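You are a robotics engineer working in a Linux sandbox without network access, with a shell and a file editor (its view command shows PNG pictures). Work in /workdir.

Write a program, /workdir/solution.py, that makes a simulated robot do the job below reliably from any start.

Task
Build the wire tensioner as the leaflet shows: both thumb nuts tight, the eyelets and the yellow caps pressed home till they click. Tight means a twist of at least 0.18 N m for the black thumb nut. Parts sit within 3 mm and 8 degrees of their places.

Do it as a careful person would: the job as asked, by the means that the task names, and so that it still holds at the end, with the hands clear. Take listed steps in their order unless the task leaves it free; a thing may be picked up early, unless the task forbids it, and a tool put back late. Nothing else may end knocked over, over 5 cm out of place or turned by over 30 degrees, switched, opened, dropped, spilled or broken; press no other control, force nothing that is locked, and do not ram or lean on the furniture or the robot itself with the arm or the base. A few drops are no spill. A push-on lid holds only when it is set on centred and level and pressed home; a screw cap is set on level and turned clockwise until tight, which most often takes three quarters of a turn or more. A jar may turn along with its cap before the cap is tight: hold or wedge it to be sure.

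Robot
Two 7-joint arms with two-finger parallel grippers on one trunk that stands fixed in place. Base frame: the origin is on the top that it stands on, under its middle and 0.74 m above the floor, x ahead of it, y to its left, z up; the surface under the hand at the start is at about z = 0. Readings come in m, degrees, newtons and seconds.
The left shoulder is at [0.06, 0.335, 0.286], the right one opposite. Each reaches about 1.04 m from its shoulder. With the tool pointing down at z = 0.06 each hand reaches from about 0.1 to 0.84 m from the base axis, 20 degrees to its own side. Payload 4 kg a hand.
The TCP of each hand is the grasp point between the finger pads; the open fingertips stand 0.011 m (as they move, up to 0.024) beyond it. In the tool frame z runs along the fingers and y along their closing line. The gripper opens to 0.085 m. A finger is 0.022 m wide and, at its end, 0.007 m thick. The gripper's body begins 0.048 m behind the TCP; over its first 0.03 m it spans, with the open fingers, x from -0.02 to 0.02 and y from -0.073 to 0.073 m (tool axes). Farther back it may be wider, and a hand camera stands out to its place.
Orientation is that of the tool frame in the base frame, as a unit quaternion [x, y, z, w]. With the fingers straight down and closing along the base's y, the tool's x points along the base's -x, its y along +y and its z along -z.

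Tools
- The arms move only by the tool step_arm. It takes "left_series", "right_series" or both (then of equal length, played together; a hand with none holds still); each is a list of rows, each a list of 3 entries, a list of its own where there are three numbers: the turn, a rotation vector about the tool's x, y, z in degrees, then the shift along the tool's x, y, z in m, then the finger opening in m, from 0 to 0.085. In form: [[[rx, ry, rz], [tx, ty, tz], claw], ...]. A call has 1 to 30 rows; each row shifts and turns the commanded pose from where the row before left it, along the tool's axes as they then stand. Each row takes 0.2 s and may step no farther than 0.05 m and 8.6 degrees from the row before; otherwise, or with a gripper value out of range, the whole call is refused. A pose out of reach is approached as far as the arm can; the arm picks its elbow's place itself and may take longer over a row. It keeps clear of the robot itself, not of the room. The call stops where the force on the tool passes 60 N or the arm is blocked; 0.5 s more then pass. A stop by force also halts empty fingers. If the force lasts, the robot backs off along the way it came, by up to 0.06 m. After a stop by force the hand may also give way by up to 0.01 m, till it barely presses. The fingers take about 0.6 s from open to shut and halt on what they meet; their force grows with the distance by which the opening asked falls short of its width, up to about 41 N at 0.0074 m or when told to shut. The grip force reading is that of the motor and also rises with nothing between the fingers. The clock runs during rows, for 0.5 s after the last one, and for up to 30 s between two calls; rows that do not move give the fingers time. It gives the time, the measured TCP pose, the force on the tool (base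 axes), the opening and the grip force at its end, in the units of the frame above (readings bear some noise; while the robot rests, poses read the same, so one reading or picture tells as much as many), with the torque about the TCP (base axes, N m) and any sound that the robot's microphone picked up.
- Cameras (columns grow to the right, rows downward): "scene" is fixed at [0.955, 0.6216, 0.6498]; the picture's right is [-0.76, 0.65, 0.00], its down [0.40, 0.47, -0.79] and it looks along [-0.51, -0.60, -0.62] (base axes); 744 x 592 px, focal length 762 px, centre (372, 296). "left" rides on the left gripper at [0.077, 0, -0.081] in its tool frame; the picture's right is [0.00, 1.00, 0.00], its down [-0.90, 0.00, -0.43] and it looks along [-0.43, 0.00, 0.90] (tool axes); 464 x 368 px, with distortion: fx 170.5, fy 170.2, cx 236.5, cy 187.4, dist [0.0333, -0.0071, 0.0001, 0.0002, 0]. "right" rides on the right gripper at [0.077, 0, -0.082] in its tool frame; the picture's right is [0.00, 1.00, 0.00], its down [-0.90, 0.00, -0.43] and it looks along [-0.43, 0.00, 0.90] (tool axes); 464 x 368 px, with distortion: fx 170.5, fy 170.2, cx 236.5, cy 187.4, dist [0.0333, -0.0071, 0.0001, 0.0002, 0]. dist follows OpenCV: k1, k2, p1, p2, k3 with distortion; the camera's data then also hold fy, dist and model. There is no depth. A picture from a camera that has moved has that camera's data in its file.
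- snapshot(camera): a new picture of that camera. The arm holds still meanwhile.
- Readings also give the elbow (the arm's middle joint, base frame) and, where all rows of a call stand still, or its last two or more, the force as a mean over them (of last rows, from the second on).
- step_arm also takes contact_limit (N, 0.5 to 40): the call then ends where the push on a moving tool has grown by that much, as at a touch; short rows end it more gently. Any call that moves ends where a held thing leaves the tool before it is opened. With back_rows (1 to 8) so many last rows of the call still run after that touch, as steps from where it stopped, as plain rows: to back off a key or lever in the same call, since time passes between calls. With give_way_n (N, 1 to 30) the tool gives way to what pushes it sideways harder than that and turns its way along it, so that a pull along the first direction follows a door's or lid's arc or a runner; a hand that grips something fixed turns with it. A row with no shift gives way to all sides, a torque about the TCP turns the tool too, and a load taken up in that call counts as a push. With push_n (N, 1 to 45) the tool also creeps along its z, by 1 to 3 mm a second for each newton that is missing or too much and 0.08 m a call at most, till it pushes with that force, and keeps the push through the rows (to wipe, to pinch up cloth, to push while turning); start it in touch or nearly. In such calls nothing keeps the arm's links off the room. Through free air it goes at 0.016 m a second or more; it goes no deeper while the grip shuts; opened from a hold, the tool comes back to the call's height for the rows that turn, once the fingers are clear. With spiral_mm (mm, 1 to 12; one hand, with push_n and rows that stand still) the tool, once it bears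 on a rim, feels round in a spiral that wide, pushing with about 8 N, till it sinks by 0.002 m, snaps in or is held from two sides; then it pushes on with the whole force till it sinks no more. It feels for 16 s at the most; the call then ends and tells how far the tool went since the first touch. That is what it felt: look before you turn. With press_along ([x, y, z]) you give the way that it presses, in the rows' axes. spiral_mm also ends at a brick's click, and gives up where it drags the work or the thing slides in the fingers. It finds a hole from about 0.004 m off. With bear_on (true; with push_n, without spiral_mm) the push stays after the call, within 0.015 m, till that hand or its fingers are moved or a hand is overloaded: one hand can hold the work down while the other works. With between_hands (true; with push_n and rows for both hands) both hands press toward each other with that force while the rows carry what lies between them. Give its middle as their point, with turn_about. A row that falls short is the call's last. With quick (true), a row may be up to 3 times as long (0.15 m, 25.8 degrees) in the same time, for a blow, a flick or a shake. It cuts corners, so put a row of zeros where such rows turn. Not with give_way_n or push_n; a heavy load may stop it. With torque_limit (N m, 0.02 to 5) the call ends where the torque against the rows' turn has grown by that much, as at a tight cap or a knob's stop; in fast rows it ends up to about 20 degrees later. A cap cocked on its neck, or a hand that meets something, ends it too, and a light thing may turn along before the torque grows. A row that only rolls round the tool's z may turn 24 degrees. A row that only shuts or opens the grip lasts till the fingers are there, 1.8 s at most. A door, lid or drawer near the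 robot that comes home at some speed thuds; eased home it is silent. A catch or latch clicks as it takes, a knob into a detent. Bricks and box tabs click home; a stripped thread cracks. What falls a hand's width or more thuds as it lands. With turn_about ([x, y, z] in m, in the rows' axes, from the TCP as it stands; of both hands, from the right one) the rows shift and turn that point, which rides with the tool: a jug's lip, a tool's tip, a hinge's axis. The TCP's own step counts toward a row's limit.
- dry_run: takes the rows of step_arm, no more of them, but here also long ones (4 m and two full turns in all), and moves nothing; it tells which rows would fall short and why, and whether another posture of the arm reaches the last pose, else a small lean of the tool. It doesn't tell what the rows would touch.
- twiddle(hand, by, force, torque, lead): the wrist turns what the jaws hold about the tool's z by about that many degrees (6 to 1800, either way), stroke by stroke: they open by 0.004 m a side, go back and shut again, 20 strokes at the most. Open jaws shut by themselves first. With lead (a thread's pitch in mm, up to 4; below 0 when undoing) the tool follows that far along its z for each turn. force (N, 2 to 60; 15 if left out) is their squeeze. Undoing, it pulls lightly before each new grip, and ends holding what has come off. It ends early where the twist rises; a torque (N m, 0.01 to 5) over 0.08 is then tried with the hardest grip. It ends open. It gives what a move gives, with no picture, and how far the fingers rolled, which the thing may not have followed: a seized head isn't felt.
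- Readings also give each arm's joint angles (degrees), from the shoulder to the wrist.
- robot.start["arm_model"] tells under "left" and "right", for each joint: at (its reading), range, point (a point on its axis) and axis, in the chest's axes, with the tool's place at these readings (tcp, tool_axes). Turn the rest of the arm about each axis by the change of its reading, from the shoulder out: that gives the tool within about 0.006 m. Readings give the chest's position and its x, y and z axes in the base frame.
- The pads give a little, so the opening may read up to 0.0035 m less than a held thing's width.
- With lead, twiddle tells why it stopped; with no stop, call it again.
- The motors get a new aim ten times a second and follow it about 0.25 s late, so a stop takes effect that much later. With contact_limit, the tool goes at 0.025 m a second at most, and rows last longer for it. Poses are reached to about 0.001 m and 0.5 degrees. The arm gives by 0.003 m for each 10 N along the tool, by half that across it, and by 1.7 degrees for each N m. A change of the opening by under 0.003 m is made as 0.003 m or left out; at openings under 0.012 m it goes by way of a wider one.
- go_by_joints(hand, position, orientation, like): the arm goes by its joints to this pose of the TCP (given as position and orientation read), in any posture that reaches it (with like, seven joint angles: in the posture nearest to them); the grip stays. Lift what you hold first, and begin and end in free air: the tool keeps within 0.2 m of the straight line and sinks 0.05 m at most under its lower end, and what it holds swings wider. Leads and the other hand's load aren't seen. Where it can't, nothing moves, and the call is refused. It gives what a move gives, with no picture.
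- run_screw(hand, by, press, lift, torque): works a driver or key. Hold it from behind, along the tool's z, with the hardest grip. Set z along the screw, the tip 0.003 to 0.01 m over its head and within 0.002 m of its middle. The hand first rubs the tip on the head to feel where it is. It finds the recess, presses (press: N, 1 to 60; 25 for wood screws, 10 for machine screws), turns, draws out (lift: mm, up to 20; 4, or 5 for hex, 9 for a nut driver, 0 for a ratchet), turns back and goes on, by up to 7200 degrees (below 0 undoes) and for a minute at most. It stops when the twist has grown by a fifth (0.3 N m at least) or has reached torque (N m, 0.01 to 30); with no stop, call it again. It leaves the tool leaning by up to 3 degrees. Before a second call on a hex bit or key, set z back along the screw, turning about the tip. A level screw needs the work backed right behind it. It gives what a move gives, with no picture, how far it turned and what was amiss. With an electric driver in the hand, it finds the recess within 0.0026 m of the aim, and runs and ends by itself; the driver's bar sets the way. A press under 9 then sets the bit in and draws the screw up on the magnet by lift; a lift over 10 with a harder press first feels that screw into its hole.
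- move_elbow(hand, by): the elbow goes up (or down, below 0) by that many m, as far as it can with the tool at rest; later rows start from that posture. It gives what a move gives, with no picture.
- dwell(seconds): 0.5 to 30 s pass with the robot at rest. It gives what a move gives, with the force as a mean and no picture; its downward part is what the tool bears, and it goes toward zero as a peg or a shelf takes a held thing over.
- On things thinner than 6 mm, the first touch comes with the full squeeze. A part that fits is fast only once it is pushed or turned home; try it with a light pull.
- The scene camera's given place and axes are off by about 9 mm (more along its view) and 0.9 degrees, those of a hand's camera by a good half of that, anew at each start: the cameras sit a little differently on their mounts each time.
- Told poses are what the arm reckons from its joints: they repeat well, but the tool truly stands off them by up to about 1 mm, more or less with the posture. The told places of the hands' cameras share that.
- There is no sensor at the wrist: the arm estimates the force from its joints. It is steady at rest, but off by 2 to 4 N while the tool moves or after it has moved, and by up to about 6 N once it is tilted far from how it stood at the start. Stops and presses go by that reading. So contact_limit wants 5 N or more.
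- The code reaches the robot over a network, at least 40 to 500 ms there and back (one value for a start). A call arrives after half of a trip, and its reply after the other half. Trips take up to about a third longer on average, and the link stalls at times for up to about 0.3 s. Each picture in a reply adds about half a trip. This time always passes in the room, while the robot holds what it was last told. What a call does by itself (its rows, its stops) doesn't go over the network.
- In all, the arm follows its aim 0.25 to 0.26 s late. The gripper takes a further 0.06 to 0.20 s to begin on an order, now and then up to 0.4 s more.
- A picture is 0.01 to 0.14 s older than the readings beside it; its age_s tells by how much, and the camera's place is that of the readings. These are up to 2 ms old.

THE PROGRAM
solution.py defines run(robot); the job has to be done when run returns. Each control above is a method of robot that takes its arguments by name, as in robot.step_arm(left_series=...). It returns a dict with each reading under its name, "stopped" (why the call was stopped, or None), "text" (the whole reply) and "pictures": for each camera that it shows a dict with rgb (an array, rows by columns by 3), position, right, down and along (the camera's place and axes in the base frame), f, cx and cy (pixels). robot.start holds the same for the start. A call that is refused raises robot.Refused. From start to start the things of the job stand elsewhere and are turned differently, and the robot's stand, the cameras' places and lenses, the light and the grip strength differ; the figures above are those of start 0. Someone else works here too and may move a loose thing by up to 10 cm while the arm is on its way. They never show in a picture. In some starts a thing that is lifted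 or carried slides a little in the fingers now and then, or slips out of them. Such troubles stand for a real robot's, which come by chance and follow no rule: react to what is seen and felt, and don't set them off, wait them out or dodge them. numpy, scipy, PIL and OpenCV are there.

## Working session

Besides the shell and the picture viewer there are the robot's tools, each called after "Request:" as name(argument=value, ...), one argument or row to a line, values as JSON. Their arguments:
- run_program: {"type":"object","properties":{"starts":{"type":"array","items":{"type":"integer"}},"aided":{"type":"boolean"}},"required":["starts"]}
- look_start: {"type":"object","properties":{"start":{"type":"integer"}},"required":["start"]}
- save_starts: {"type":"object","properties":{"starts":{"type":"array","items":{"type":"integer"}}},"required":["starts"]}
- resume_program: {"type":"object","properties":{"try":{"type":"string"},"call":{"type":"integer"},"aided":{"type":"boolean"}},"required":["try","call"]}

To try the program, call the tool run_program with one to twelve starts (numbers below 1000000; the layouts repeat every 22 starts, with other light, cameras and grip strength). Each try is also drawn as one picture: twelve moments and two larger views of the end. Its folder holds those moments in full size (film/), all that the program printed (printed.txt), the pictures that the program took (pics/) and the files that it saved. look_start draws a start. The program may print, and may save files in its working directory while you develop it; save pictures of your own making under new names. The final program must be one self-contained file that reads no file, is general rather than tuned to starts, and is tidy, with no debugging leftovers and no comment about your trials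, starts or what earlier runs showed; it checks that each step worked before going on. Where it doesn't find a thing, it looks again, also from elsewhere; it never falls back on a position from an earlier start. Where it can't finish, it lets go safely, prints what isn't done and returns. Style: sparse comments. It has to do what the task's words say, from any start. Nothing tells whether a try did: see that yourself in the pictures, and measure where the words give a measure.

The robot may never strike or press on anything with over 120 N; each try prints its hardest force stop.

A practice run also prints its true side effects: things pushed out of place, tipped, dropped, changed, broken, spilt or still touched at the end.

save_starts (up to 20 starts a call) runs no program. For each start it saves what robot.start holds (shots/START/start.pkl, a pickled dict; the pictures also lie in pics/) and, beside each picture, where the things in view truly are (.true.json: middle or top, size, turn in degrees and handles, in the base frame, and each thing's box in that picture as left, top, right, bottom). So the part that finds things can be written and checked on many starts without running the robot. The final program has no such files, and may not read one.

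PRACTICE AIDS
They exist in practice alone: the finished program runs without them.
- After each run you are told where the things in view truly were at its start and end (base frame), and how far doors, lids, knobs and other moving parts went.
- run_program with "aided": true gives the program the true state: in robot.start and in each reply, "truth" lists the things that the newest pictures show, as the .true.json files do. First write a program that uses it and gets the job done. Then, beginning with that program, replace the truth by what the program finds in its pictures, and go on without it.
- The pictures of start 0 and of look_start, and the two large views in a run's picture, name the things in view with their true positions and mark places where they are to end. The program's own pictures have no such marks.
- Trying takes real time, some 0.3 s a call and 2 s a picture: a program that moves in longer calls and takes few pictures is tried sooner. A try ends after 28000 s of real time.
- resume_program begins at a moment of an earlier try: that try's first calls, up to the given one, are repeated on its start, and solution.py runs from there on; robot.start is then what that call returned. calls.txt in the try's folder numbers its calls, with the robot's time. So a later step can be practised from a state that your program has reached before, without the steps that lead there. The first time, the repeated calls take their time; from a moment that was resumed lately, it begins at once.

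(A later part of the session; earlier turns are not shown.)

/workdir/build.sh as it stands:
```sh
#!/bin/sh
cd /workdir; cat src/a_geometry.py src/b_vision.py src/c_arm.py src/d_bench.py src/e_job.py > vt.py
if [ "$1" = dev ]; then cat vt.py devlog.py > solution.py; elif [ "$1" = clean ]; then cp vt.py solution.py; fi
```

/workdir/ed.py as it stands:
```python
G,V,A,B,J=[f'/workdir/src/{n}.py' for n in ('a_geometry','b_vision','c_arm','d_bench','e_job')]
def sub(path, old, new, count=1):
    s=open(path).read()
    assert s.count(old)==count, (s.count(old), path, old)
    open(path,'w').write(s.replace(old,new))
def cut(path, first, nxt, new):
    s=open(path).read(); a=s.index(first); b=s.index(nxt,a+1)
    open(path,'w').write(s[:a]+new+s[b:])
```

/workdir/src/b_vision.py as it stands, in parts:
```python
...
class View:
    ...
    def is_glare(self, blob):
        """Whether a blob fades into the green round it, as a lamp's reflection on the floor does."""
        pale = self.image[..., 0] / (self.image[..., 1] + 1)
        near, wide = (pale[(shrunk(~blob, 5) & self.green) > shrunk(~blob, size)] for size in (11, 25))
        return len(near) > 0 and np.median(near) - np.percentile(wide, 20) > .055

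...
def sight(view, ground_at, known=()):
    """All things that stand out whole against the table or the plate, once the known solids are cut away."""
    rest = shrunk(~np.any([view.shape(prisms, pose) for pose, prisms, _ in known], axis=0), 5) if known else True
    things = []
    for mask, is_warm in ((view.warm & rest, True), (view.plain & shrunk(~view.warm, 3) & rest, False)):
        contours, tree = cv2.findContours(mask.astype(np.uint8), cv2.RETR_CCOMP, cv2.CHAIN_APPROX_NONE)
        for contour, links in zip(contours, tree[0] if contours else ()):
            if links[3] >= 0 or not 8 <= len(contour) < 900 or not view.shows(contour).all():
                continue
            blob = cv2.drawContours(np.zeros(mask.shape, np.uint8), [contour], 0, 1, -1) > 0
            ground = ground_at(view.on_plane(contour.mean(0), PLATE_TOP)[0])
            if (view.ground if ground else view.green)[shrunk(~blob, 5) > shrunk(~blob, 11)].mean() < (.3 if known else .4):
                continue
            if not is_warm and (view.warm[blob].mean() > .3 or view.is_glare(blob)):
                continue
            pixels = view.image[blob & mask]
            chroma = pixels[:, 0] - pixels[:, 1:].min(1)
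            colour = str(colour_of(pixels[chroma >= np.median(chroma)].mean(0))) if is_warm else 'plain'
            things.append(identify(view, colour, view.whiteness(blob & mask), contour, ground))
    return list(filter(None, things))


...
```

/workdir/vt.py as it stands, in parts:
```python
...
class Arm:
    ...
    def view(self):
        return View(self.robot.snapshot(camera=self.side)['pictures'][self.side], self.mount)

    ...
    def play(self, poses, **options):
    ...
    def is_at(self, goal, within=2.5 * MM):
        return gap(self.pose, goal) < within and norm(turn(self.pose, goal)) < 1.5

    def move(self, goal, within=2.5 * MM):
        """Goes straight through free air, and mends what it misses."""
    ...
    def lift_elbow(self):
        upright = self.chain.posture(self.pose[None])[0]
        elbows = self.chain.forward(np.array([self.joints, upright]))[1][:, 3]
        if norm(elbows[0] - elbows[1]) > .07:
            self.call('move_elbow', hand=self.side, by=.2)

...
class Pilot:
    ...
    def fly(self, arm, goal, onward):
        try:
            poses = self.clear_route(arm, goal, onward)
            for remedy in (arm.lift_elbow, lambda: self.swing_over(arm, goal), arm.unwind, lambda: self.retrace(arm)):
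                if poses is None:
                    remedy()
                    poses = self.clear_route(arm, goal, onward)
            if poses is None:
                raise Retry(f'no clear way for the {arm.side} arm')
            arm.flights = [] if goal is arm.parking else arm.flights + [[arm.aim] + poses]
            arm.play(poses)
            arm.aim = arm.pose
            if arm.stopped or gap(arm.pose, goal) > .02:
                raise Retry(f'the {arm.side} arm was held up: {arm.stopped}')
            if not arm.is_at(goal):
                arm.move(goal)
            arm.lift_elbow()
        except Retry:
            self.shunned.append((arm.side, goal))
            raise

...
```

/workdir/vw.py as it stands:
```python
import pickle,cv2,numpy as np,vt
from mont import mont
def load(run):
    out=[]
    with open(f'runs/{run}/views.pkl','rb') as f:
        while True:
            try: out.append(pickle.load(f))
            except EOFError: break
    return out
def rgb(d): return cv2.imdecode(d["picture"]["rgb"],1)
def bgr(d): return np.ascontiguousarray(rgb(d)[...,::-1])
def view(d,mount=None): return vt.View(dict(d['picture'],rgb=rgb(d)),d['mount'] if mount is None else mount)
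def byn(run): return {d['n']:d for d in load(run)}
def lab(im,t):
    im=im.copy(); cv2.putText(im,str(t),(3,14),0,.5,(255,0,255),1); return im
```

```bash
cd /workdir && python - <<'EOF'
from ed import *
sub(J,'''            arm.flights = [] if goal is arm.parking else arm.flights + [[arm.aim] + poses]
            arm.play(poses)
''','''            way = [arm.aim] + poses
            arm.play(poses)
''')
sub(J,'''            if not arm.is_at(goal):
                arm.move(goal)
            arm.lift_elbow()''','''            arm.flights = [] if goal is arm.parking else arm.flights + [way]
            if not arm.is_at(goal):
                arm.move(goal)
            arm.lift_elbow()''')
EOF
./build.sh dev; python rp.py 039_start148 455 612 | grep "pad(" | cut -c1-260 | head -8; cat fb.txt | grep -i "fail" | cut -c1-1500; cat fc.txt | cut -c1-330
```

```text
459 ['aim_at', 'look'] pulley(149,117,0 s0.94 w0.51 d0.13) cap(274,36,0 s0.97 w0.77 d0.23) cap(206,-52,0 s0.94 w0.71 d0.22) pulley(287,-35,0 s0.97 w0.89 d0.19) pad(148,122,0 s0.62 w0.63 d0.34) ?plain(343,-60,0 s0.00 w0.95 88x149 d0.19)
472 ['aim_at', 'look'] cap(396,-149,0 s0.91 w0.71 d0.23) pulley(288,-34,0 s1.00 w0.89 d0.21) cap(272,40,0 s1.00 w0.77 d0.26) pulley(149,117,0 s0.91 w0.51 d0.20) pad(149,117,0 s0.59 w0.46 d0.20)
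482 ['aim_at', 'look'] cap(204,-50,0 s0.97 w0.71 d0.19) pulley(149,117,0 s0.91 w0.46 d0.20) pad(149,117,0 s0.56 w0.47 d0.20)
490 ['set_aside', 'look'] cap(206,-48,0 s1.00 w0.71 d0.30) pulley(290,-34,0 s1.00 w0.89 d0.32) cap(396,-149,0 s0.91 w0.71 d0.23) pad(282,-35,0 s0.66 w0.64 d0.33)
498 ['aim_at', 'look'] cap(289,40,0 s0.62 w0.67 d0.29) pulley(451,25,0 s0.88 w1.00 d0.20) pad(451,25,0 s0.56 w0.53 d0.20)
500 ['aim_at', 'look'] cap(206,-48,0 s1.00 w0.71 d0.30) pulley(289,-35,0 s1.00 w0.89 d0.32) cap(396,-149,0 s0.91 w0.71 d0.23) pulley(451,25,0 s0.97 w1.00 d0.20) pad(281,-35,0 s0.62 w0.58 d0.33)
512 ['set_aside', 'look'] cap(276,37,0 s1.00 w0.67 d0.28) pulley(425,-0,0 s0.97 w1.00 d0.20) pad(425,-1,0 s0.53 w0.67 d0.20)
528 ['aim_at', 'look'] cap(275,37,0 s1.00 w0.67 d0.27) pulley(425,-0,0 s0.94 w1.00 d0.20) pad(426,-1,0 s0.59 w0.51 d0.20)
 * moved lever; the eyelet in the OUT slot has not stayed on; the fingers missed the eyelet; * moved wheel;x2 the fingers missed the eyelet; * moved pulley; the fingers missed the eyelet; found no eyelet that can be taken and fitted; * moved lever;x4 the fingers missed the eyelet; * moved pad; found no eyelet that can be taken and fitted;x4 the fingers missed the eyelet; found no eyelet that can be taken and fitted;x4 the fingers missed the eyelet; found no eyelet that can be taken and fitted;x3 the fingers missed the eyelet; not done: eyelet in the OUT slot, lower steel disc, lower pad, upper pad, upper steel disc, tension wheel, thumb nut over the discs, thumb nut over th; RESULT 12 FAILED t 1184 calls 606 pics 184 cpu 175 [];
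x2 SLIP eyelet; * lies 90; SLIP pad; SLIP lever; * lies 90; SLIP cap; * lies 90; SLIP cap; * on the plate; * lies 90; SLIP cap; RESULT 0 ok t 1221 calls 597 pics 139 cpu 64 [];
 * lies 90; SLIP eyelet; * on the plate; SLIP eyelet; * go_by_joints; * lies 90; SLIP nut; SLIP lever; SLIP pulley; RESULT 2 ok t 1131 calls 543 pics 114 cpu 67 [];
 * on the plate;x2 SLIP eyelet; the lever regrip; RESULT 4 ok t 986 calls 443 pics 87 cpu 37 [];
 * go_by_joints;x2 SLIP eyelet; SLIP disc; * lies 90; SLIP wheel; * on the plate; * lies 90; SLIP pulley; RESULT 6 ok t 1192 calls 568 pics 125 cpu 63 [];
 * go_by_joints;x2 SLIP eyelet; * on the plate; SLIP pad; * lies 90; SLIP pad; * on the plate; * lies 90; SLIP disc; * lies 90; SLIP nut; SLIP pulley; * lies 90; SLIP cap; RESULT 8 ok t 1486 calls 739 pics 159 cpu 100 [];
 * lies 90; SLIP eyelet; * go_by_joints; SLIP eyelet; * go_by_joints; * on the plate; * lies 90; SLIP disc; the lower steel disc has not stayed on; the disc is not where it was; * lies 90; SLIP nut; SLIP pulley; * go_by_joints; * lies 90; SLIP pulley; RESULT 10 ok t 1308 calls 632 pics 141 cpu 133 [];
 SLIP eyelet; * lies 90; SLIP disc; SLIP wheel; the lever regrip; no clear way for the left arm; * lies 90; SLIP lever; * on the plate; * lies 90; SLIP pulley; * lies 90; SLIP cap; * lies 90; the cap is not where it was; * lies 180; SLIP cap; * lies 90; RESULT 12 ok t 1538 calls 768 pics 176 cpu 157 [];
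 * lies 90; SLIP eyelet; * lies 90; SLIP disc; the upper steel disc has not stayed on; the lever regrip; * on the plate; * lies 90; SLIP cap; * lies 90; RESULT 14 ok t 1207 calls 564 pics 116 cpu 65 [];
 * go_by_joints; * on the plate; SLIP disc; * lies 90; SLIP wheel; * lies 90; SLIP nut; * on the plate; SLIP pulley; RESULT 16 ok t 1124 calls 542 pics 115 cpu 77 [];
 * lies 90; SLIP eyelet; * on the plate; SLIP pad; * lies 90; SLIP lever; * lies 90; SLIP cap; * on the plate; * lies 180; SLIP cap; the cap does not look as it should;x2 * lies 180; the cap on the pivot has not stayed on; * lies 180; * lies 90; RESULT 18 ok t 1402 calls 725 pics 165 cpu 96 [(1220, 'dropped', 'cap', 8), (73, 'dr
 * on the plate; * lies 90; SLIP eyelet; * on the plate; SLIP eyelet; * on the plate; * lies 90; SLIP nut; * on the plate; * lies 90; SLIP pulley; * lies 180; SLIP cap; * go_by_joints;x3 * lies 90; found no grip with which to fit the cap on the dancer arm;x2 * lies 90; found no grip with which to fit the cap on the dancer arm;x3
 SLIP eyelet; the eyelet regrip; * lies 90; SLIP eyelet; * lies 90; SLIP pad; SLIP wheel; the tension wheel has not stayed on; * lies 90; SLIP nut; * lies 90; SLIP lever; RESULT 1 ok t 1283 calls 609 pics 139 cpu 66 [];
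 * go_by_joints;x2 SLIP eyelet; * on the plate; * lies 90; SLIP pad; the fingers missed the pad; * lies 90;x3 the fingers missed the pad; SLIP wheel; * on the plate; SLIP nut; SLIP lever; * lies 90; SLIP cap; * lies 90; SLIP cap; * lies 90; RESULT 3 ok t 1410 calls 707 pics 162 cpu 84 [(338, 'dropped', 'pad', 23), (348, 'right',
 * go_by_joints; * lies 90; SLIP eyelet; * lies 90; SLIP eyelet; * on the plate; SLIP disc; * on the plate; * lies 90; SLIP pad;x2 the pad is not where it was; that is a disc;x4 the fingers missed the pad; * lies 90; SLIP nut; the thumb nut over the discs has not stayed on; the nut is not where it was; * lies 90;x3 no clear way 
 * go_by_joints; * lies 90;x2 SLIP eyelet; * lies 90; SLIP pad; * on the plate; SLIP disc; * lies 90; SLIP wheel; SLIP nut; * lies 90; SLIP cap; RESULT 7 ok t 1348 calls 665 pics 149 cpu 83 [];
 * go_by_joints; SLIP eyelet; * on the plate; * lies 90; SLIP eyelet; * lies 90; SLIP pad; SLIP disc; SLIP wheel; RESULT 9 ok t 1208 calls 568 pics 121 cpu 83 [(206, 'right', 'plate', -2)];
 * go_by_joints; * on the plate; * lies 90; SLIP eyelet; * lies 90; SLIP lever; * lies 90; RESULT 11 ok t 1114 calls 515 pics 105 cpu 57 [];
 * on the plate; SLIP eyelet; * on the plate; * lies 90; SLIP eyelet; * go_by_joints; * lies 90; SLIP nut; no clear way for the left arm; * lies 90; SLIP lever; * lies 90; SLIP pulley;x4 the fingers missed the pulley; * lies 180; SLIP cap; * lies 90; SLIP cap; * lies 90; SLIP cap; * lies 90; RESULT 13 ok t 1542 calls 769 pics 17
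 * go_by_joints; * on the plate; SLIP eyelet; no clear way for the left arm; SLIP eyelet; * go_by_joints; * lies 90; SLIP disc; * lies 90; SLIP disc; * lies 180; SLIP nut; no clear way for the right arm; * lies 90; SLIP lever; * lies 90; SLIP pulley; * lies 90; SLIP pulley; * lies 90;x2 SLIP cap; * lies 90; RESULT 15 ok t 1630 c
 * on the plate; SLIP eyelet; * lies 90; SLIP eyelet; * on the plate; SLIP pad; * lies 90; SLIP nut; the thumb nut over the discs has not stayed on; SLIP lever; * on the plate; SLIP pulley; RESULT 17 ok t 1220 calls 609 pics 130 cpu 66 [];
 SLIP eyelet; * go_by_joints; * on the plate; * lies 90; SLIP pad; * lies 90; SLIP pad; * go_by_joints; * lies 90; SLIP lever; * go_by_joints; * lies 90; SLIP pulley; * go_by_joints; * on the plate; * lies 180; SLIP cap;x3 * lies 90; found no grip with which to fit the cap on the dancer arm;x2 * lies 90; found no grip with which
 * on the plate;x2 SLIP eyelet; * lies 90; SLIP pad; * lies 90; SLIP pad; * on the plate; * lies 90; SLIP disc; * lies 90; SLIP lever; SLIP pulley; * lies 90; SLIP cap; * lies 180; SLIP cap; * lies 90; RESULT 21 ok t 1502 calls 754 pics 170 cpu 88 [];
```

```bash
cd /workdir && python - <<'EOF'
from ed import *
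sub(V,'''            if not is_warm and (view.warm[blob].mean() > .3 or view.is_glare(blob)):
                continue''','''            hull = cv2.fillConvexPoly(np.zeros(mask.shape, np.uint8), cv2.convexHull(contour), 1) > 0
            if not is_warm and (view.warm[hull].mean() > .35 or view.is_glare(blob)):
                continue''')
EOF
./build.sh dev; python rp.py 039_start148 455 612 | grep "pad(" | cut -c1-260 | head -8; grep -o "RESULT [0-9]* FAILED" fc.txt; (TROUBLE=1 LOG=1 timeout 400 python fake.py 12 > l0.txt 2>&1 &  TROUBLE=.001 DROP=.05 LOG=1 timeout 400 python fake.py 20 > l1.txt 2>&1; wait); tail -1 l0.txt l1.txt
```

```text
RESULT 20 FAILED
RESULT 19 FAILEDtail: option used in invalid context -- 1
```

```bash
cd /workdir && tail -n1 l0.txt; sed -n '/STEP eyelet in the OUT/,$p' l0.txt | grep -v "flew\|move_elbow" | head -40 | cut -c1-200; echo; tail -n1 l1.txt; sed -n '/STEP cap on the dancer/,$p' l1.txt | grep -v "flew\|move_elbow" | head -60 | cut -c1-170
```

```text
   RESULT 12 FAILED t 1175 calls 610 pics 184 cpu 138 []
[63 109s] STEP eyelet in the OUT slot real 9
[64 110s]   pick left eyelet (447.2,-34.9,0.0 y171.1) (451,-36,25 h-9 t0) aside e4.1 s1.00 w0.85
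[68 116s]     feel free [-0.1  0.   0. ] F 0.0
[70 118s]   took (446.9,-35.0,0.0 y170.8) s1.00 op 21.8 in hand [0.1 0.  0. ]
[74 126s]     feel touch [-0.   0.   0.5] F 0.0
[74 126s]     let go, part at (450.0,25.0,-0.5 y60.0)
[78 129s]   aside (448,22,106 h-120 t0)
[78 129s]   pick left eyelet (449.8,24.8,0.0 y60.1) (441,10,24 h60 t55) direct e2.7 s1.00 w0.88
   * moved lever
[84 144s]     feel free [0. 0. 0.] F 0.0
[87 146s]   took (449.9,24.8,0.0 y60.2) s1.00 op 21.8 in hand [-0.  0.  0.]
[89 149s]     plate (232.9,58.1,0.0 y174.1) [] uncovered 0 lever 
[95 159s]     search True -0.5,-5.0:-0.2/14 0.0,0.0:4.0/0
[95 159s]     threaded True [0.  0.  4.2] rest 4.0 entry 9.0
[99 162s]     press 26 False 6.2/13 6.2/20 6.2/27 6.2/3
[99 162s]     let go, part at (90.0,22.7,27.3 y143.7)
[103 166s]     plate (232.9,58.2,0.0 y174.1) [] uncovered  lever 
[106 171s]     feel free [-0.1  0.   0. ] F 0.0
[110 175s]     press 52 False 2.0/0 0.0/0 -2.0/0 -2.0/0
[111 176s] !! the eyelet in the OUT slot has not stayed on
[111 176s] STEP eyelet in the OUT slot real 13
[111 176s]   search for eyelet 0
[122 204s]   examined eyelet -> eyelet (90.0,22.8,35.0 y-169.6) askew tilt 90 doubt 0 []
[122 204s]   pick right eyelet (90.0,22.8,35.0 y-169.6) (111,20,45 h-6 t-30) aside e0.4 s1.00 w0.70
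[127 217s]     feel free [ 0.  -0.  -0.1] F 0.0
[128 218s]     step_arm {} (111.4,20.4,63.5 y-6.4) F [0, 0, 0.0] op 0 q  ['heard: snap']
[129 219s] !! the fingers missed the eyelet
[129 219s] STEP eyelet in the OUT slot real 18
[138 237s]   examined eyelet -> eyelet (90.0,22.7,31.2 y-171.4) askew tilt 90 doubt 1 []
[138 237s]   pick left eyelet (90.0,22.7,31.2 y-171.4) (111,21,41 h-6 t-30) aside e1.8 s1.00 w0.70
   * moved wheel
[145 257s]     feel free [ 0.  -0.1  0. ] F 0.0
[147 258s] !! the fingers missed the eyelet
[147 258s] STEP eyelet in the OUT slot real 22
[156 284s]   examined eyelet -> eyelet (90.0,22.8,31.3 y171.1) askew tilt 90 doubt 2 []
[156 284s]   pick left eyelet (90.0,22.8,31.3 y171.1) (111,20,41 h-7 t-30) aside e8.4 s1.00 w0.70
[160 290s]     feel free [-0.1  0.   0.1] F 0.0
[162 292s] !! the fingers missed the eyelet
[162 292s] STEP eyelet in the OUT slot real 26
[170 310s]   examined eyelet -> eyelet (102.8,21.3,31.2 y-94.0) askew tilt 90 doubt 3 []

[3002 5073s]   flew left (515,50,59 h-120 t-0) [32, 46, 2, 86, -2, 48, 90][576 1205s] STEP cap on the dancer arm real 72
[577 1205s]   pick left cap (482.5,113.5,14.0 y37.8) (485,98,28 h-81 t-30) aside e9.6 s1.00 w0.93
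[581 1212s]     feel free [ 0.  -0.1 -0. ] F 0.0
[583 1214s]   took (482.5,113.5,14.0 y37.8) s1.00 op 15.9 in hand [-0.1  0.   0. ]
   * go_by_joints
[585 1223s]     go_by_joints {} (480.1,103.9,220.0 y-136.3) F [0, 0, 0.0] op 0.01586470588235294 q [6, 49, 0, 69, -36, 98, 137] []
[589 1229s]     feel touch [-0.   0.1  0.9] F 0.0
[589 1229s]     let go, part at (450.0,75.1,10.2 y-40.9)
   * lies 90
[593 1231s]   aside (480,104,94 h-136 t50)
[600 1242s]   examined cap -> cap (449.7,75.5,8.0 y-42.0) askew tilt 90 doubt 0 []
[600 1242s]   pick left cap (449.7,75.5,8.0 y-42.0) (436,61,28 h-132 t-40) aside e0.6 s1.00 w0.80
[605 1252s]     feel free [0.1 0.  0. ] F 0.0
[607 1254s]   took (449.7,75.5,8.0 y-42.0) s1.00 op 16.4 in hand [ 0.1  0.  -0. ]
[611 1262s]     feel touch [-0.1  0.1  1. ] F 0.0
[611 1262s]     let go, part at (424.9,75.1,2.7 y28.6)
[615 1264s]   aside (444,101,103 h-126 t30)
[621 1273s]   examined cap -> cap (417.5,69.6,7.1 y121.1) askew tilt 90 doubt 0 []
[621 1273s]   pick left cap (417.5,69.6,7.1 y121.1) (435,79,27 h28 t-40) aside e0.6 s1.00 w0.99
[626 1283s]     feel free [0.1 0.1 0. ] F 0.0
[628 1285s]   took (417.5,69.6,7.1 y121.1) s1.00 op 15.9 in hand [-0.   0.   0.1]
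[632 1294s]     feel touch [-0.1 -0.1  1.5] F 0.0
[632 1294s]     let go, part at (424.9,75.0,3.3 y44.9)
   * lies 90
[636 1297s]   aside (447,98,103 h-134 t30)
[642 1305s]   examined cap -> cap (418.1,68.2,7.7 y-47.3) askew tilt 90 doubt 0 []
[642 1305s]   pick left cap (418.1,68.2,7.7 y-47.3) (433,82,28 h43 t-40) aside e0.5 s1.00 w0.80
[648 1318s]     feel free [ 0.1 -0.1  0. ] F 0.0
[650 1320s]   took (418.1,68.2,7.7 y-47.3) s1.00 op 16.2 in hand [-0.  0.  0.]
[654 1329s]     feel touch [0.  0.  0.8] F 0.0
[654 1329s]     let go, part at (425.0,75.0,2.5 y-135.5)
[658 1332s]   aside (444,101,103 h-127 t30)
[664 1341s]   examined cap -> cap (417.5,69.9,7.3 y118.4) askew tilt 90 doubt 0 []
[664 1341s]   pick left cap (417.5,69.9,7.3 y118.4) (435,79,28 h28 t-40) aside e0.6 s1.00 w0.99
[669 1350s]     feel free [0. 0. 0.] F 0.0
[671 1352s]   took (417.5,69.9,7.3 y118.4) s1.00 op 15.9 in hand [0. 0. 0.]
[675 1362s]     feel touch [-0.1 -0.1  1.7] F 0.0
[675 1362s]     let go, part at (424.9,75.0,3.4 y-58.8)
   * lies 90
[679 1365s]   aside (445,100,103 h-128 t30)
[679 1365s] !! found no grip with which to fit the cap on the dancer arm
[679 1365s] STEP cap on the dancer arm real 103
[685 1373s]   examined cap -> cap (419.3,67.0,7.8 y144.9) askew tilt 90 doubt 0 []
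[685 1373s]   pick left cap (419.3,67.0,7.8 y144.9) (431,83,28 h55 t-40) aside e0.6 s1.00 w0.80
[691 1386s]     feel free [0. 0. 0.] F 0.0
[693 1388s]   took (419.3,67.0,7.8 y144.9) s1.00 op 16.2 in hand [-0.  0.  0.]
[697 1398s]     feel touch [-0. -0.  1.] F 0.0
[697 1398s]     let go, part at (425.0,74.9,2.7 y-103.4)
[701 1401s]   aside (448,98,103 h-136 t30)
[707 1409s]   examined cap -> cap (417.1,70.5,7.3 y-66.8) askew tilt 90 doubt 0 []
[707 1409s]   pick left cap (417.1,70.5,7.3 y-66.8) (436,78,28 h23 t-40) aside e0.6 s1.00 w0.99
[713 1421s]     feel free [-0. -0.  0.] F 0.0
[715 1423s]   took (417.1,70.5,7.3 y-66.8) s1.00 op 15.7 in hand [0.1 0.  0. ]
[719 1433s]     feel touch [-0.   0.   1.7] F 0.0
[719 1433s]     let go, part at (425.0,75.0,3.4 y149.4)
   * lies 90
[723 1435s]   aside (446,99,103 h-131 t30)
[729 1444s]   examined cap -> cap (419.1,67.3,7.9 y143.5) askew tilt 90 doubt 0 []
[729 1444s]   pick left cap (419.1,67.3,7.9 y143.5) (431,83,28 h53 t-40) aside e0.5 s1.00 w0.80
[735 1456s]     feel free [-0.1 -0.   0. ] F 0.0
```

```bash
cd /workdir && grep -h "!!" runs/03[3-9]*/log.txt | sed 's/^\[[^]]*\] !! //' | sed 's/(.*//' | sort | uniq -c | sort -rn | head -40; grep -l "not stayed" runs/0[23]*/log.txt; grep -h "examined cap" runs/03[5-9]*/log.txt | cut -c1-170
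```

```text
     51 found no eyelet that can be taken and fitted
     31 no clear way for the left arm
     28 the pulley needs another grip
     28 found no cap that can be taken and fitted
     27 no clear way for the right arm
     18 the tensioner is built
     17 the free place is taken
     13 the cap slipped out of the fingers
     13 * dropped the cap 
      9 the pulley is not where it was
      9 the eyelet slipped out of the fingers
      8 the lever slipped out of the fingers
      7 not seen nut
      6 not seen pulley
      6 not seen eyelet
      6 not seen cap
      5 the pad slipped out of the fingers
      5 the nut slipped out of the fingers
      5 the disc is not where it was
      5 not seen pad
      5 * dropped the pad 
      5 * dropped the lever 
      5 * dropped the eyelet 
      4 the wheel slipped out of the fingers
      4 the fingers missed the eyelet
      4 the eyelet needs another grip
      4 the disc slipped out of the fingers
      4 not seen wheel
      4 not seen disc
      4 * dropped the wheel 
      4 * dropped the nut 
      3 the plate is not to be seen
      3 the nut has slid in the fingers
      3 the fingers missed the pad
      3 the cap on the pivot has not stayed on
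      3 that is a disc
      3 pulley the pulley needs another grip
      3 dragged wheel 
      3 dragged pulley 
      3 dragged pad 
runs/023_start16/log.txt
runs/028_start99/log.txt
runs/031_start61/log.txt
runs/031_start62/log.txt
runs/031_start65/log.txt
runs/031_start66/log.txt
runs/031_start68/log.txt
runs/031_start74/log.txt
runs/031_start80/log.txt
runs/031_start82/log.txt
runs/037_start112/log.txt
runs/037_start116/log.txt
runs/037_start118/log.txt
runs/037_start123/log.txt
runs/037_start128/log.txt
runs/037_start129/log.txt
runs/037_start130/log.txt
runs/037_start131/log.txt
[541 1208s]   examined cap -> cap (274.6,-105.7,0.0 y0.0)  tilt 0 doubt 0 [('ning cap', [0.276, -0.106, 0.007], 0)]
[442 1059s]   examined cap -> cap (627.1,228.7,7.1 y-68.1) askew tilt 90 doubt 0 [('ning cap', [0.62, 0.227, 0.008], 85)]
[516 1160s]   examined cap -> cap (425.2,51.0,7.4 y-81.7) askew tilt 90 doubt 0 [('ning cap', [0.418, 0.051, 0.008], 85)]
[539 1194s]   examined cap -> cap (424.6,50.3,0.0 y0.0)  tilt 0 doubt 0 [('ning cap', [0.425, 0.051, 0.007], 0)]
[660 1311s]   examined cap -> cap (396.5,-75.3,7.3 y-27.5) askew tilt 90 doubt 0 [('ning cap', [0.394, -0.08, 0.008], 85)]
[692 1356s]   examined cap -> None (-51.0,-149.0,0.0 y0.8)  tilt 0 doubt 1 []
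[696 1371s]   examined cap -> None (-215.4,-86.6,0.0 y-0.0)  tilt 0 doubt 0 []
[706 1393s]   examined cap -> cap (323.3,-54.6,15.3 y-65.5) askew tilt 37 doubt 0 [('ning cap', [0.322, -0.051, 0.02], 90)]
[726 1422s]   examined cap -> cap (389.8,-87.9,8.1 y-137.5) askew tilt 94 doubt 0 [('ning cap', [0.394, -0.08, 0.008], 85)]
[744 1449s]   examined cap -> cap (390.1,-88.0,8.4 y-11.0) askew tilt 94 doubt 0 [('ning cap', [0.394, -0.08, 0.008], 85)]
[762 1477s]   examined cap -> cap (396.7,-75.9,7.5 y-28.9) askew tilt 88 doubt 0 [('ning cap', [0.394, -0.08, 0.008], 85)]
[781 1506s]   examined cap -> cap (396.6,-75.4,7.8 y-25.6) askew tilt 90 doubt 0 [('ning cap', [0.394, -0.08, 0.008], 85)]
[803 1540s]   examined cap -> cap (482.5,62.1,7.9 y148.0) askew tilt 90 doubt 0 [('ning cap', [0.479, 0.057, 0.008], 85)]
[825 1576s]   examined cap -> cap (476.5,51.2,0.0 y0.0)  tilt 0 doubt 0 [('ning cap', [0.477, 0.053, 0.007], 0)]
[861 1617s]   examined cap -> cap (322.3,-54.1,14.0 y111.9) askew tilt 25 doubt 0 [('ning cap', [0.322, -0.051, 0.02], 90)]
[881 1647s]   examined cap -> cap (322.1,-55.0,14.6 y-19.1) askew tilt 31 doubt 0 [('ning cap', [0.322, -0.051, 0.02], 90)]
[900 1676s]   examined cap -> cap (321.6,-54.9,14.4 y-2.6) askew tilt 29 doubt 0 [('ning cap', [0.322, -0.051, 0.02], 90)]
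[919 1705s]   examined cap -> cap (321.7,-54.8,14.2 y-142.3) askew tilt 28 doubt 0 [('ning cap', [0.322, -0.051, 0.02], 90)]
[938 1734s]   examined cap -> cap (322.0,-54.8,14.8 y47.7) askew tilt 31 doubt 0 [('ning cap', [0.322, -0.051, 0.02], 90)]
[957 1762s]   examined cap -> cap (322.0,-54.9,14.7 y178.2) askew tilt 29 doubt 0 [('ning cap', [0.322, -0.051, 0.02], 90)]
[976 1790s]   examined cap -> cap (322.5,-55.0,15.0 y-34.0) askew tilt 32 doubt 0 [('ning cap', [0.322, -0.051, 0.02], 90)]
[995 1819s]   examined cap -> cap (322.2,-54.8,14.7 y-142.0) askew tilt 30 doubt 0 [('ning cap', [0.322, -0.051, 0.02], 90)]
[1014 1848s]   examined cap -> cap (322.0,-54.3,14.6 y-171.8) askew tilt 28 doubt 0 [('ning cap', [0.322, -0.051, 0.02], 90)]
[1033 1876s]   examined cap -> cap (321.8,-54.7,14.6 y-142.7) askew tilt 29 doubt 0 [('ning cap', [0.322, -0.051, 0.02], 90)]
[1052 1906s]   examined cap -> cap (321.7,-54.8,14.4 y65.7) askew tilt 28 doubt 0 [('ning cap', [0.322, -0.051, 0.02], 90)]
[1071 1935s]   examined cap -> cap (322.1,-55.0,14.8 y-117.7) askew tilt 31 doubt 0 [('ning cap', [0.322, -0.051, 0.02], 90)]
[1090 1963s]   examined cap -> cap (322.1,-54.7,14.8 y-36.5) askew tilt 30 doubt 0 [('ning cap', [0.322, -0.051, 0.02], 90)]
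[1109 1991s]   examined cap -> cap (321.9,-54.9,14.6 y178.5) askew tilt 30 doubt 0 [('ning cap', [0.322, -0.051, 0.02], 90)]
[1128 2019s]   examined cap -> cap (322.1,-54.8,14.5 y81.5) askew tilt 30 doubt 0 [('ning cap', [0.322, -0.051, 0.02], 90)]
[1147 2047s]   examined cap -> cap (322.5,-54.0,14.2 y-129.5) askew tilt 26 doubt 0 [('ning cap', [0.322, -0.051, 0.02], 90)]
[1166 2075s]   examined cap -> cap (322.6,-54.5,14.5 y176.2) askew tilt 30 doubt 0 [('ning cap', [0.322, -0.051, 0.02], 90)]
[1185 2103s]   examined cap -> cap (321.6,-54.7,14.5 y65.7) askew tilt 28 doubt 0 [('ning cap', [0.322, -0.051, 0.02], 90)]
[1204 2131s]   examined cap -> cap (322.6,-54.6,14.6 y-101.5) askew tilt 30 doubt 0 [('ning cap', [0.322, -0.051, 0.02], 90)]
[1223 2159s]   examined cap -> cap (321.7,-54.8,14.4 y-160.4) askew tilt 28 doubt 0 [('ning cap', [0.322, -0.051, 0.02], 90)]
[1242 2188s]   examined cap -> cap (322.6,-54.7,14.6 y63.6) askew tilt 30 doubt 0 [('ning cap', [0.322, -0.051, 0.02], 90)]
[1263 2218s]   examined cap -> cap (322.6,-54.8,15.0 y94.1) askew tilt 31 doubt 0 [('ning cap', [0.322, -0.051, 0.02], 90)]
[1286 2251s]   examined cap -> cap (321.5,-54.6,14.6 y-21.6) askew tilt 28 doubt 0 [('ning cap', [0.322, -0.051, 0.02], 90)]
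[1305 2279s]   examined cap -> cap (322.0,-54.7,14.8 y62.6) askew tilt 31 doubt 0 [('ning cap', [0.322, -0.051, 0.02], 90)]
[689 1801s]   examined cap -> cap (380.2,-69.7,0.0 y0.0)  tilt 0 doubt 0 [('ning cap', [0.38, -0.069, 0.007], 0)]
[726 1875s]   examined cap -> cap (414.5,-2.5,8.3 y140.6) askew tilt 91 doubt 0 [('ning cap', [0.42, 0.004, 0.008], 90)]
[748 1927s]   examined cap -> cap (423.1,-0.6,0.0 y0.0)  tilt 0 doubt 0 [('ning cap', [0.424, 0.0, 0.007], 0)]
[915 1881s]   examined cap -> cap (273.2,37.0,0.0 y0.0)  tilt 0 doubt 0 [('ning cap', [0.273, 0.038, 0.007], 0)]
[593 1255s]   examined cap -> cap (386.0,-118.6,0.0 y0.0)  tilt 0 doubt 0 [('ning cap', [0.387, -0.119, 0.007], 0)]
[659 1378s]   examined cap -> None (-200.7,213.3,0.0 y0.0)  tilt 0 doubt 0 []
[675 1412s]   examined cap -> cap (247.1,-77.4,12.0 y0.0)  tilt 0 doubt 0 [('ning cap', [0.248, -0.078, 0.019], 0)]
[431 1092s]   examined cap -> cap (523.4,-156.8,7.3 y81.2) askew tilt 89 doubt 0 [('ning cap', [0.528, -0.158, 0.008], 90)]
[453 1136s]   examined cap -> cap (448.6,76.1,13.8 y75.1) askew tilt 180 doubt 0 [('ning cap', [0.447, 0.076, 0.007], 180)]
[488 1204s]   examined cap -> None (185.1,-391.9,0.0 y-0.0)  tilt 0 doubt 0 []
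[496 1219s]   examined cap -> cap (507.8,-2.6,12.0 y0.0)  tilt 0 doubt 0 [('ning cap', [0.508, -0.002, 0.019], 0)]
[597 1371s]   examined cap -> cap (448.6,79.8,7.7 y-39.1) askew tilt 90 doubt 0 [('ning cap', [0.444, 0.075, 0.008], 90)]
[618 1410s]   examined cap -> cap (449.0,74.7,0.0 y0.0)  tilt 0 doubt 0 [('ning cap', [0.449, 0.075, 0.007], 0)]
[610 1234s]   examined cap -> cap (545.6,39.5,0.0 y0.0)  tilt 0 doubt 0 [('ning cap', [0.545, 0.039, 0.007], 0)]
[670 1310s]   examined cap -> None (630.2,-488.6,0.0 y-0.0)  tilt 0 doubt 0 []
[676 1317s]   examined cap -> None (575.1,-659.6,0.0 y-0.0)  tilt 0 doubt 0 []
[682 1326s]   examined cap -> None (395.3,-662.0,0.0 y0.0)  tilt 0 doubt 0 []
[692 1343s]   examined cap -> cap (553.1,-29.1,12.0 y0.0)  tilt 0 doubt 0 [('ncer arm', [0.534, -0.043, 0.028], 0), ('ning cap', [0.554, -0.03, 0.019], 0)]
[633 1509s]   examined cap -> cap (408.2,-144.3,14.2 y-149.7) askew tilt 180 doubt 0 [('ning cap', [0.408, -0.144, 0.007], 180)]
[652 1549s]   examined cap -> cap (197.3,75.4,8.5 y94.4) askew tilt 93 doubt 0 [('ning cap', [0.19, 0.074, 0.008], 90)]
[673 1587s]   examined cap -> cap (424.0,74.0,7.9 y82.5) askew tilt 90 doubt 0 [('ning cap', [0.417, 0.075, 0.008], 90)]
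[695 1628s]   examined cap -> cap (453.5,122.5,0.0 y0.0)  tilt 0 doubt 0 [('ning cap', [0.453, 0.123, 0.007], 0)]
[737 1692s]   examined cap -> cap (445.0,-141.6,8.2 y-139.4) askew tilt 93 doubt 0 [('ning cap', [0.448, -0.147, 0.008], 86)]
[760 1738s]   examined cap -> cap (473.7,51.5,14.2 y19.2) askew tilt 180 doubt 0 [('ning cap', [0.474, 0.052, 0.007], 180)]
[784 1787s]   examined cap -> cap (501.1,-47.5,7.7 y-23.5) askew tilt 90 doubt 0 [('ning cap', [0.499, -0.055, 0.008], 90)]
[805 1830s]   examined cap -> cap (478.2,53.9,0.0 y0.0)  tilt 0 doubt 0 [('ning cap', [0.479, 0.054, 0.007], 0)]
```

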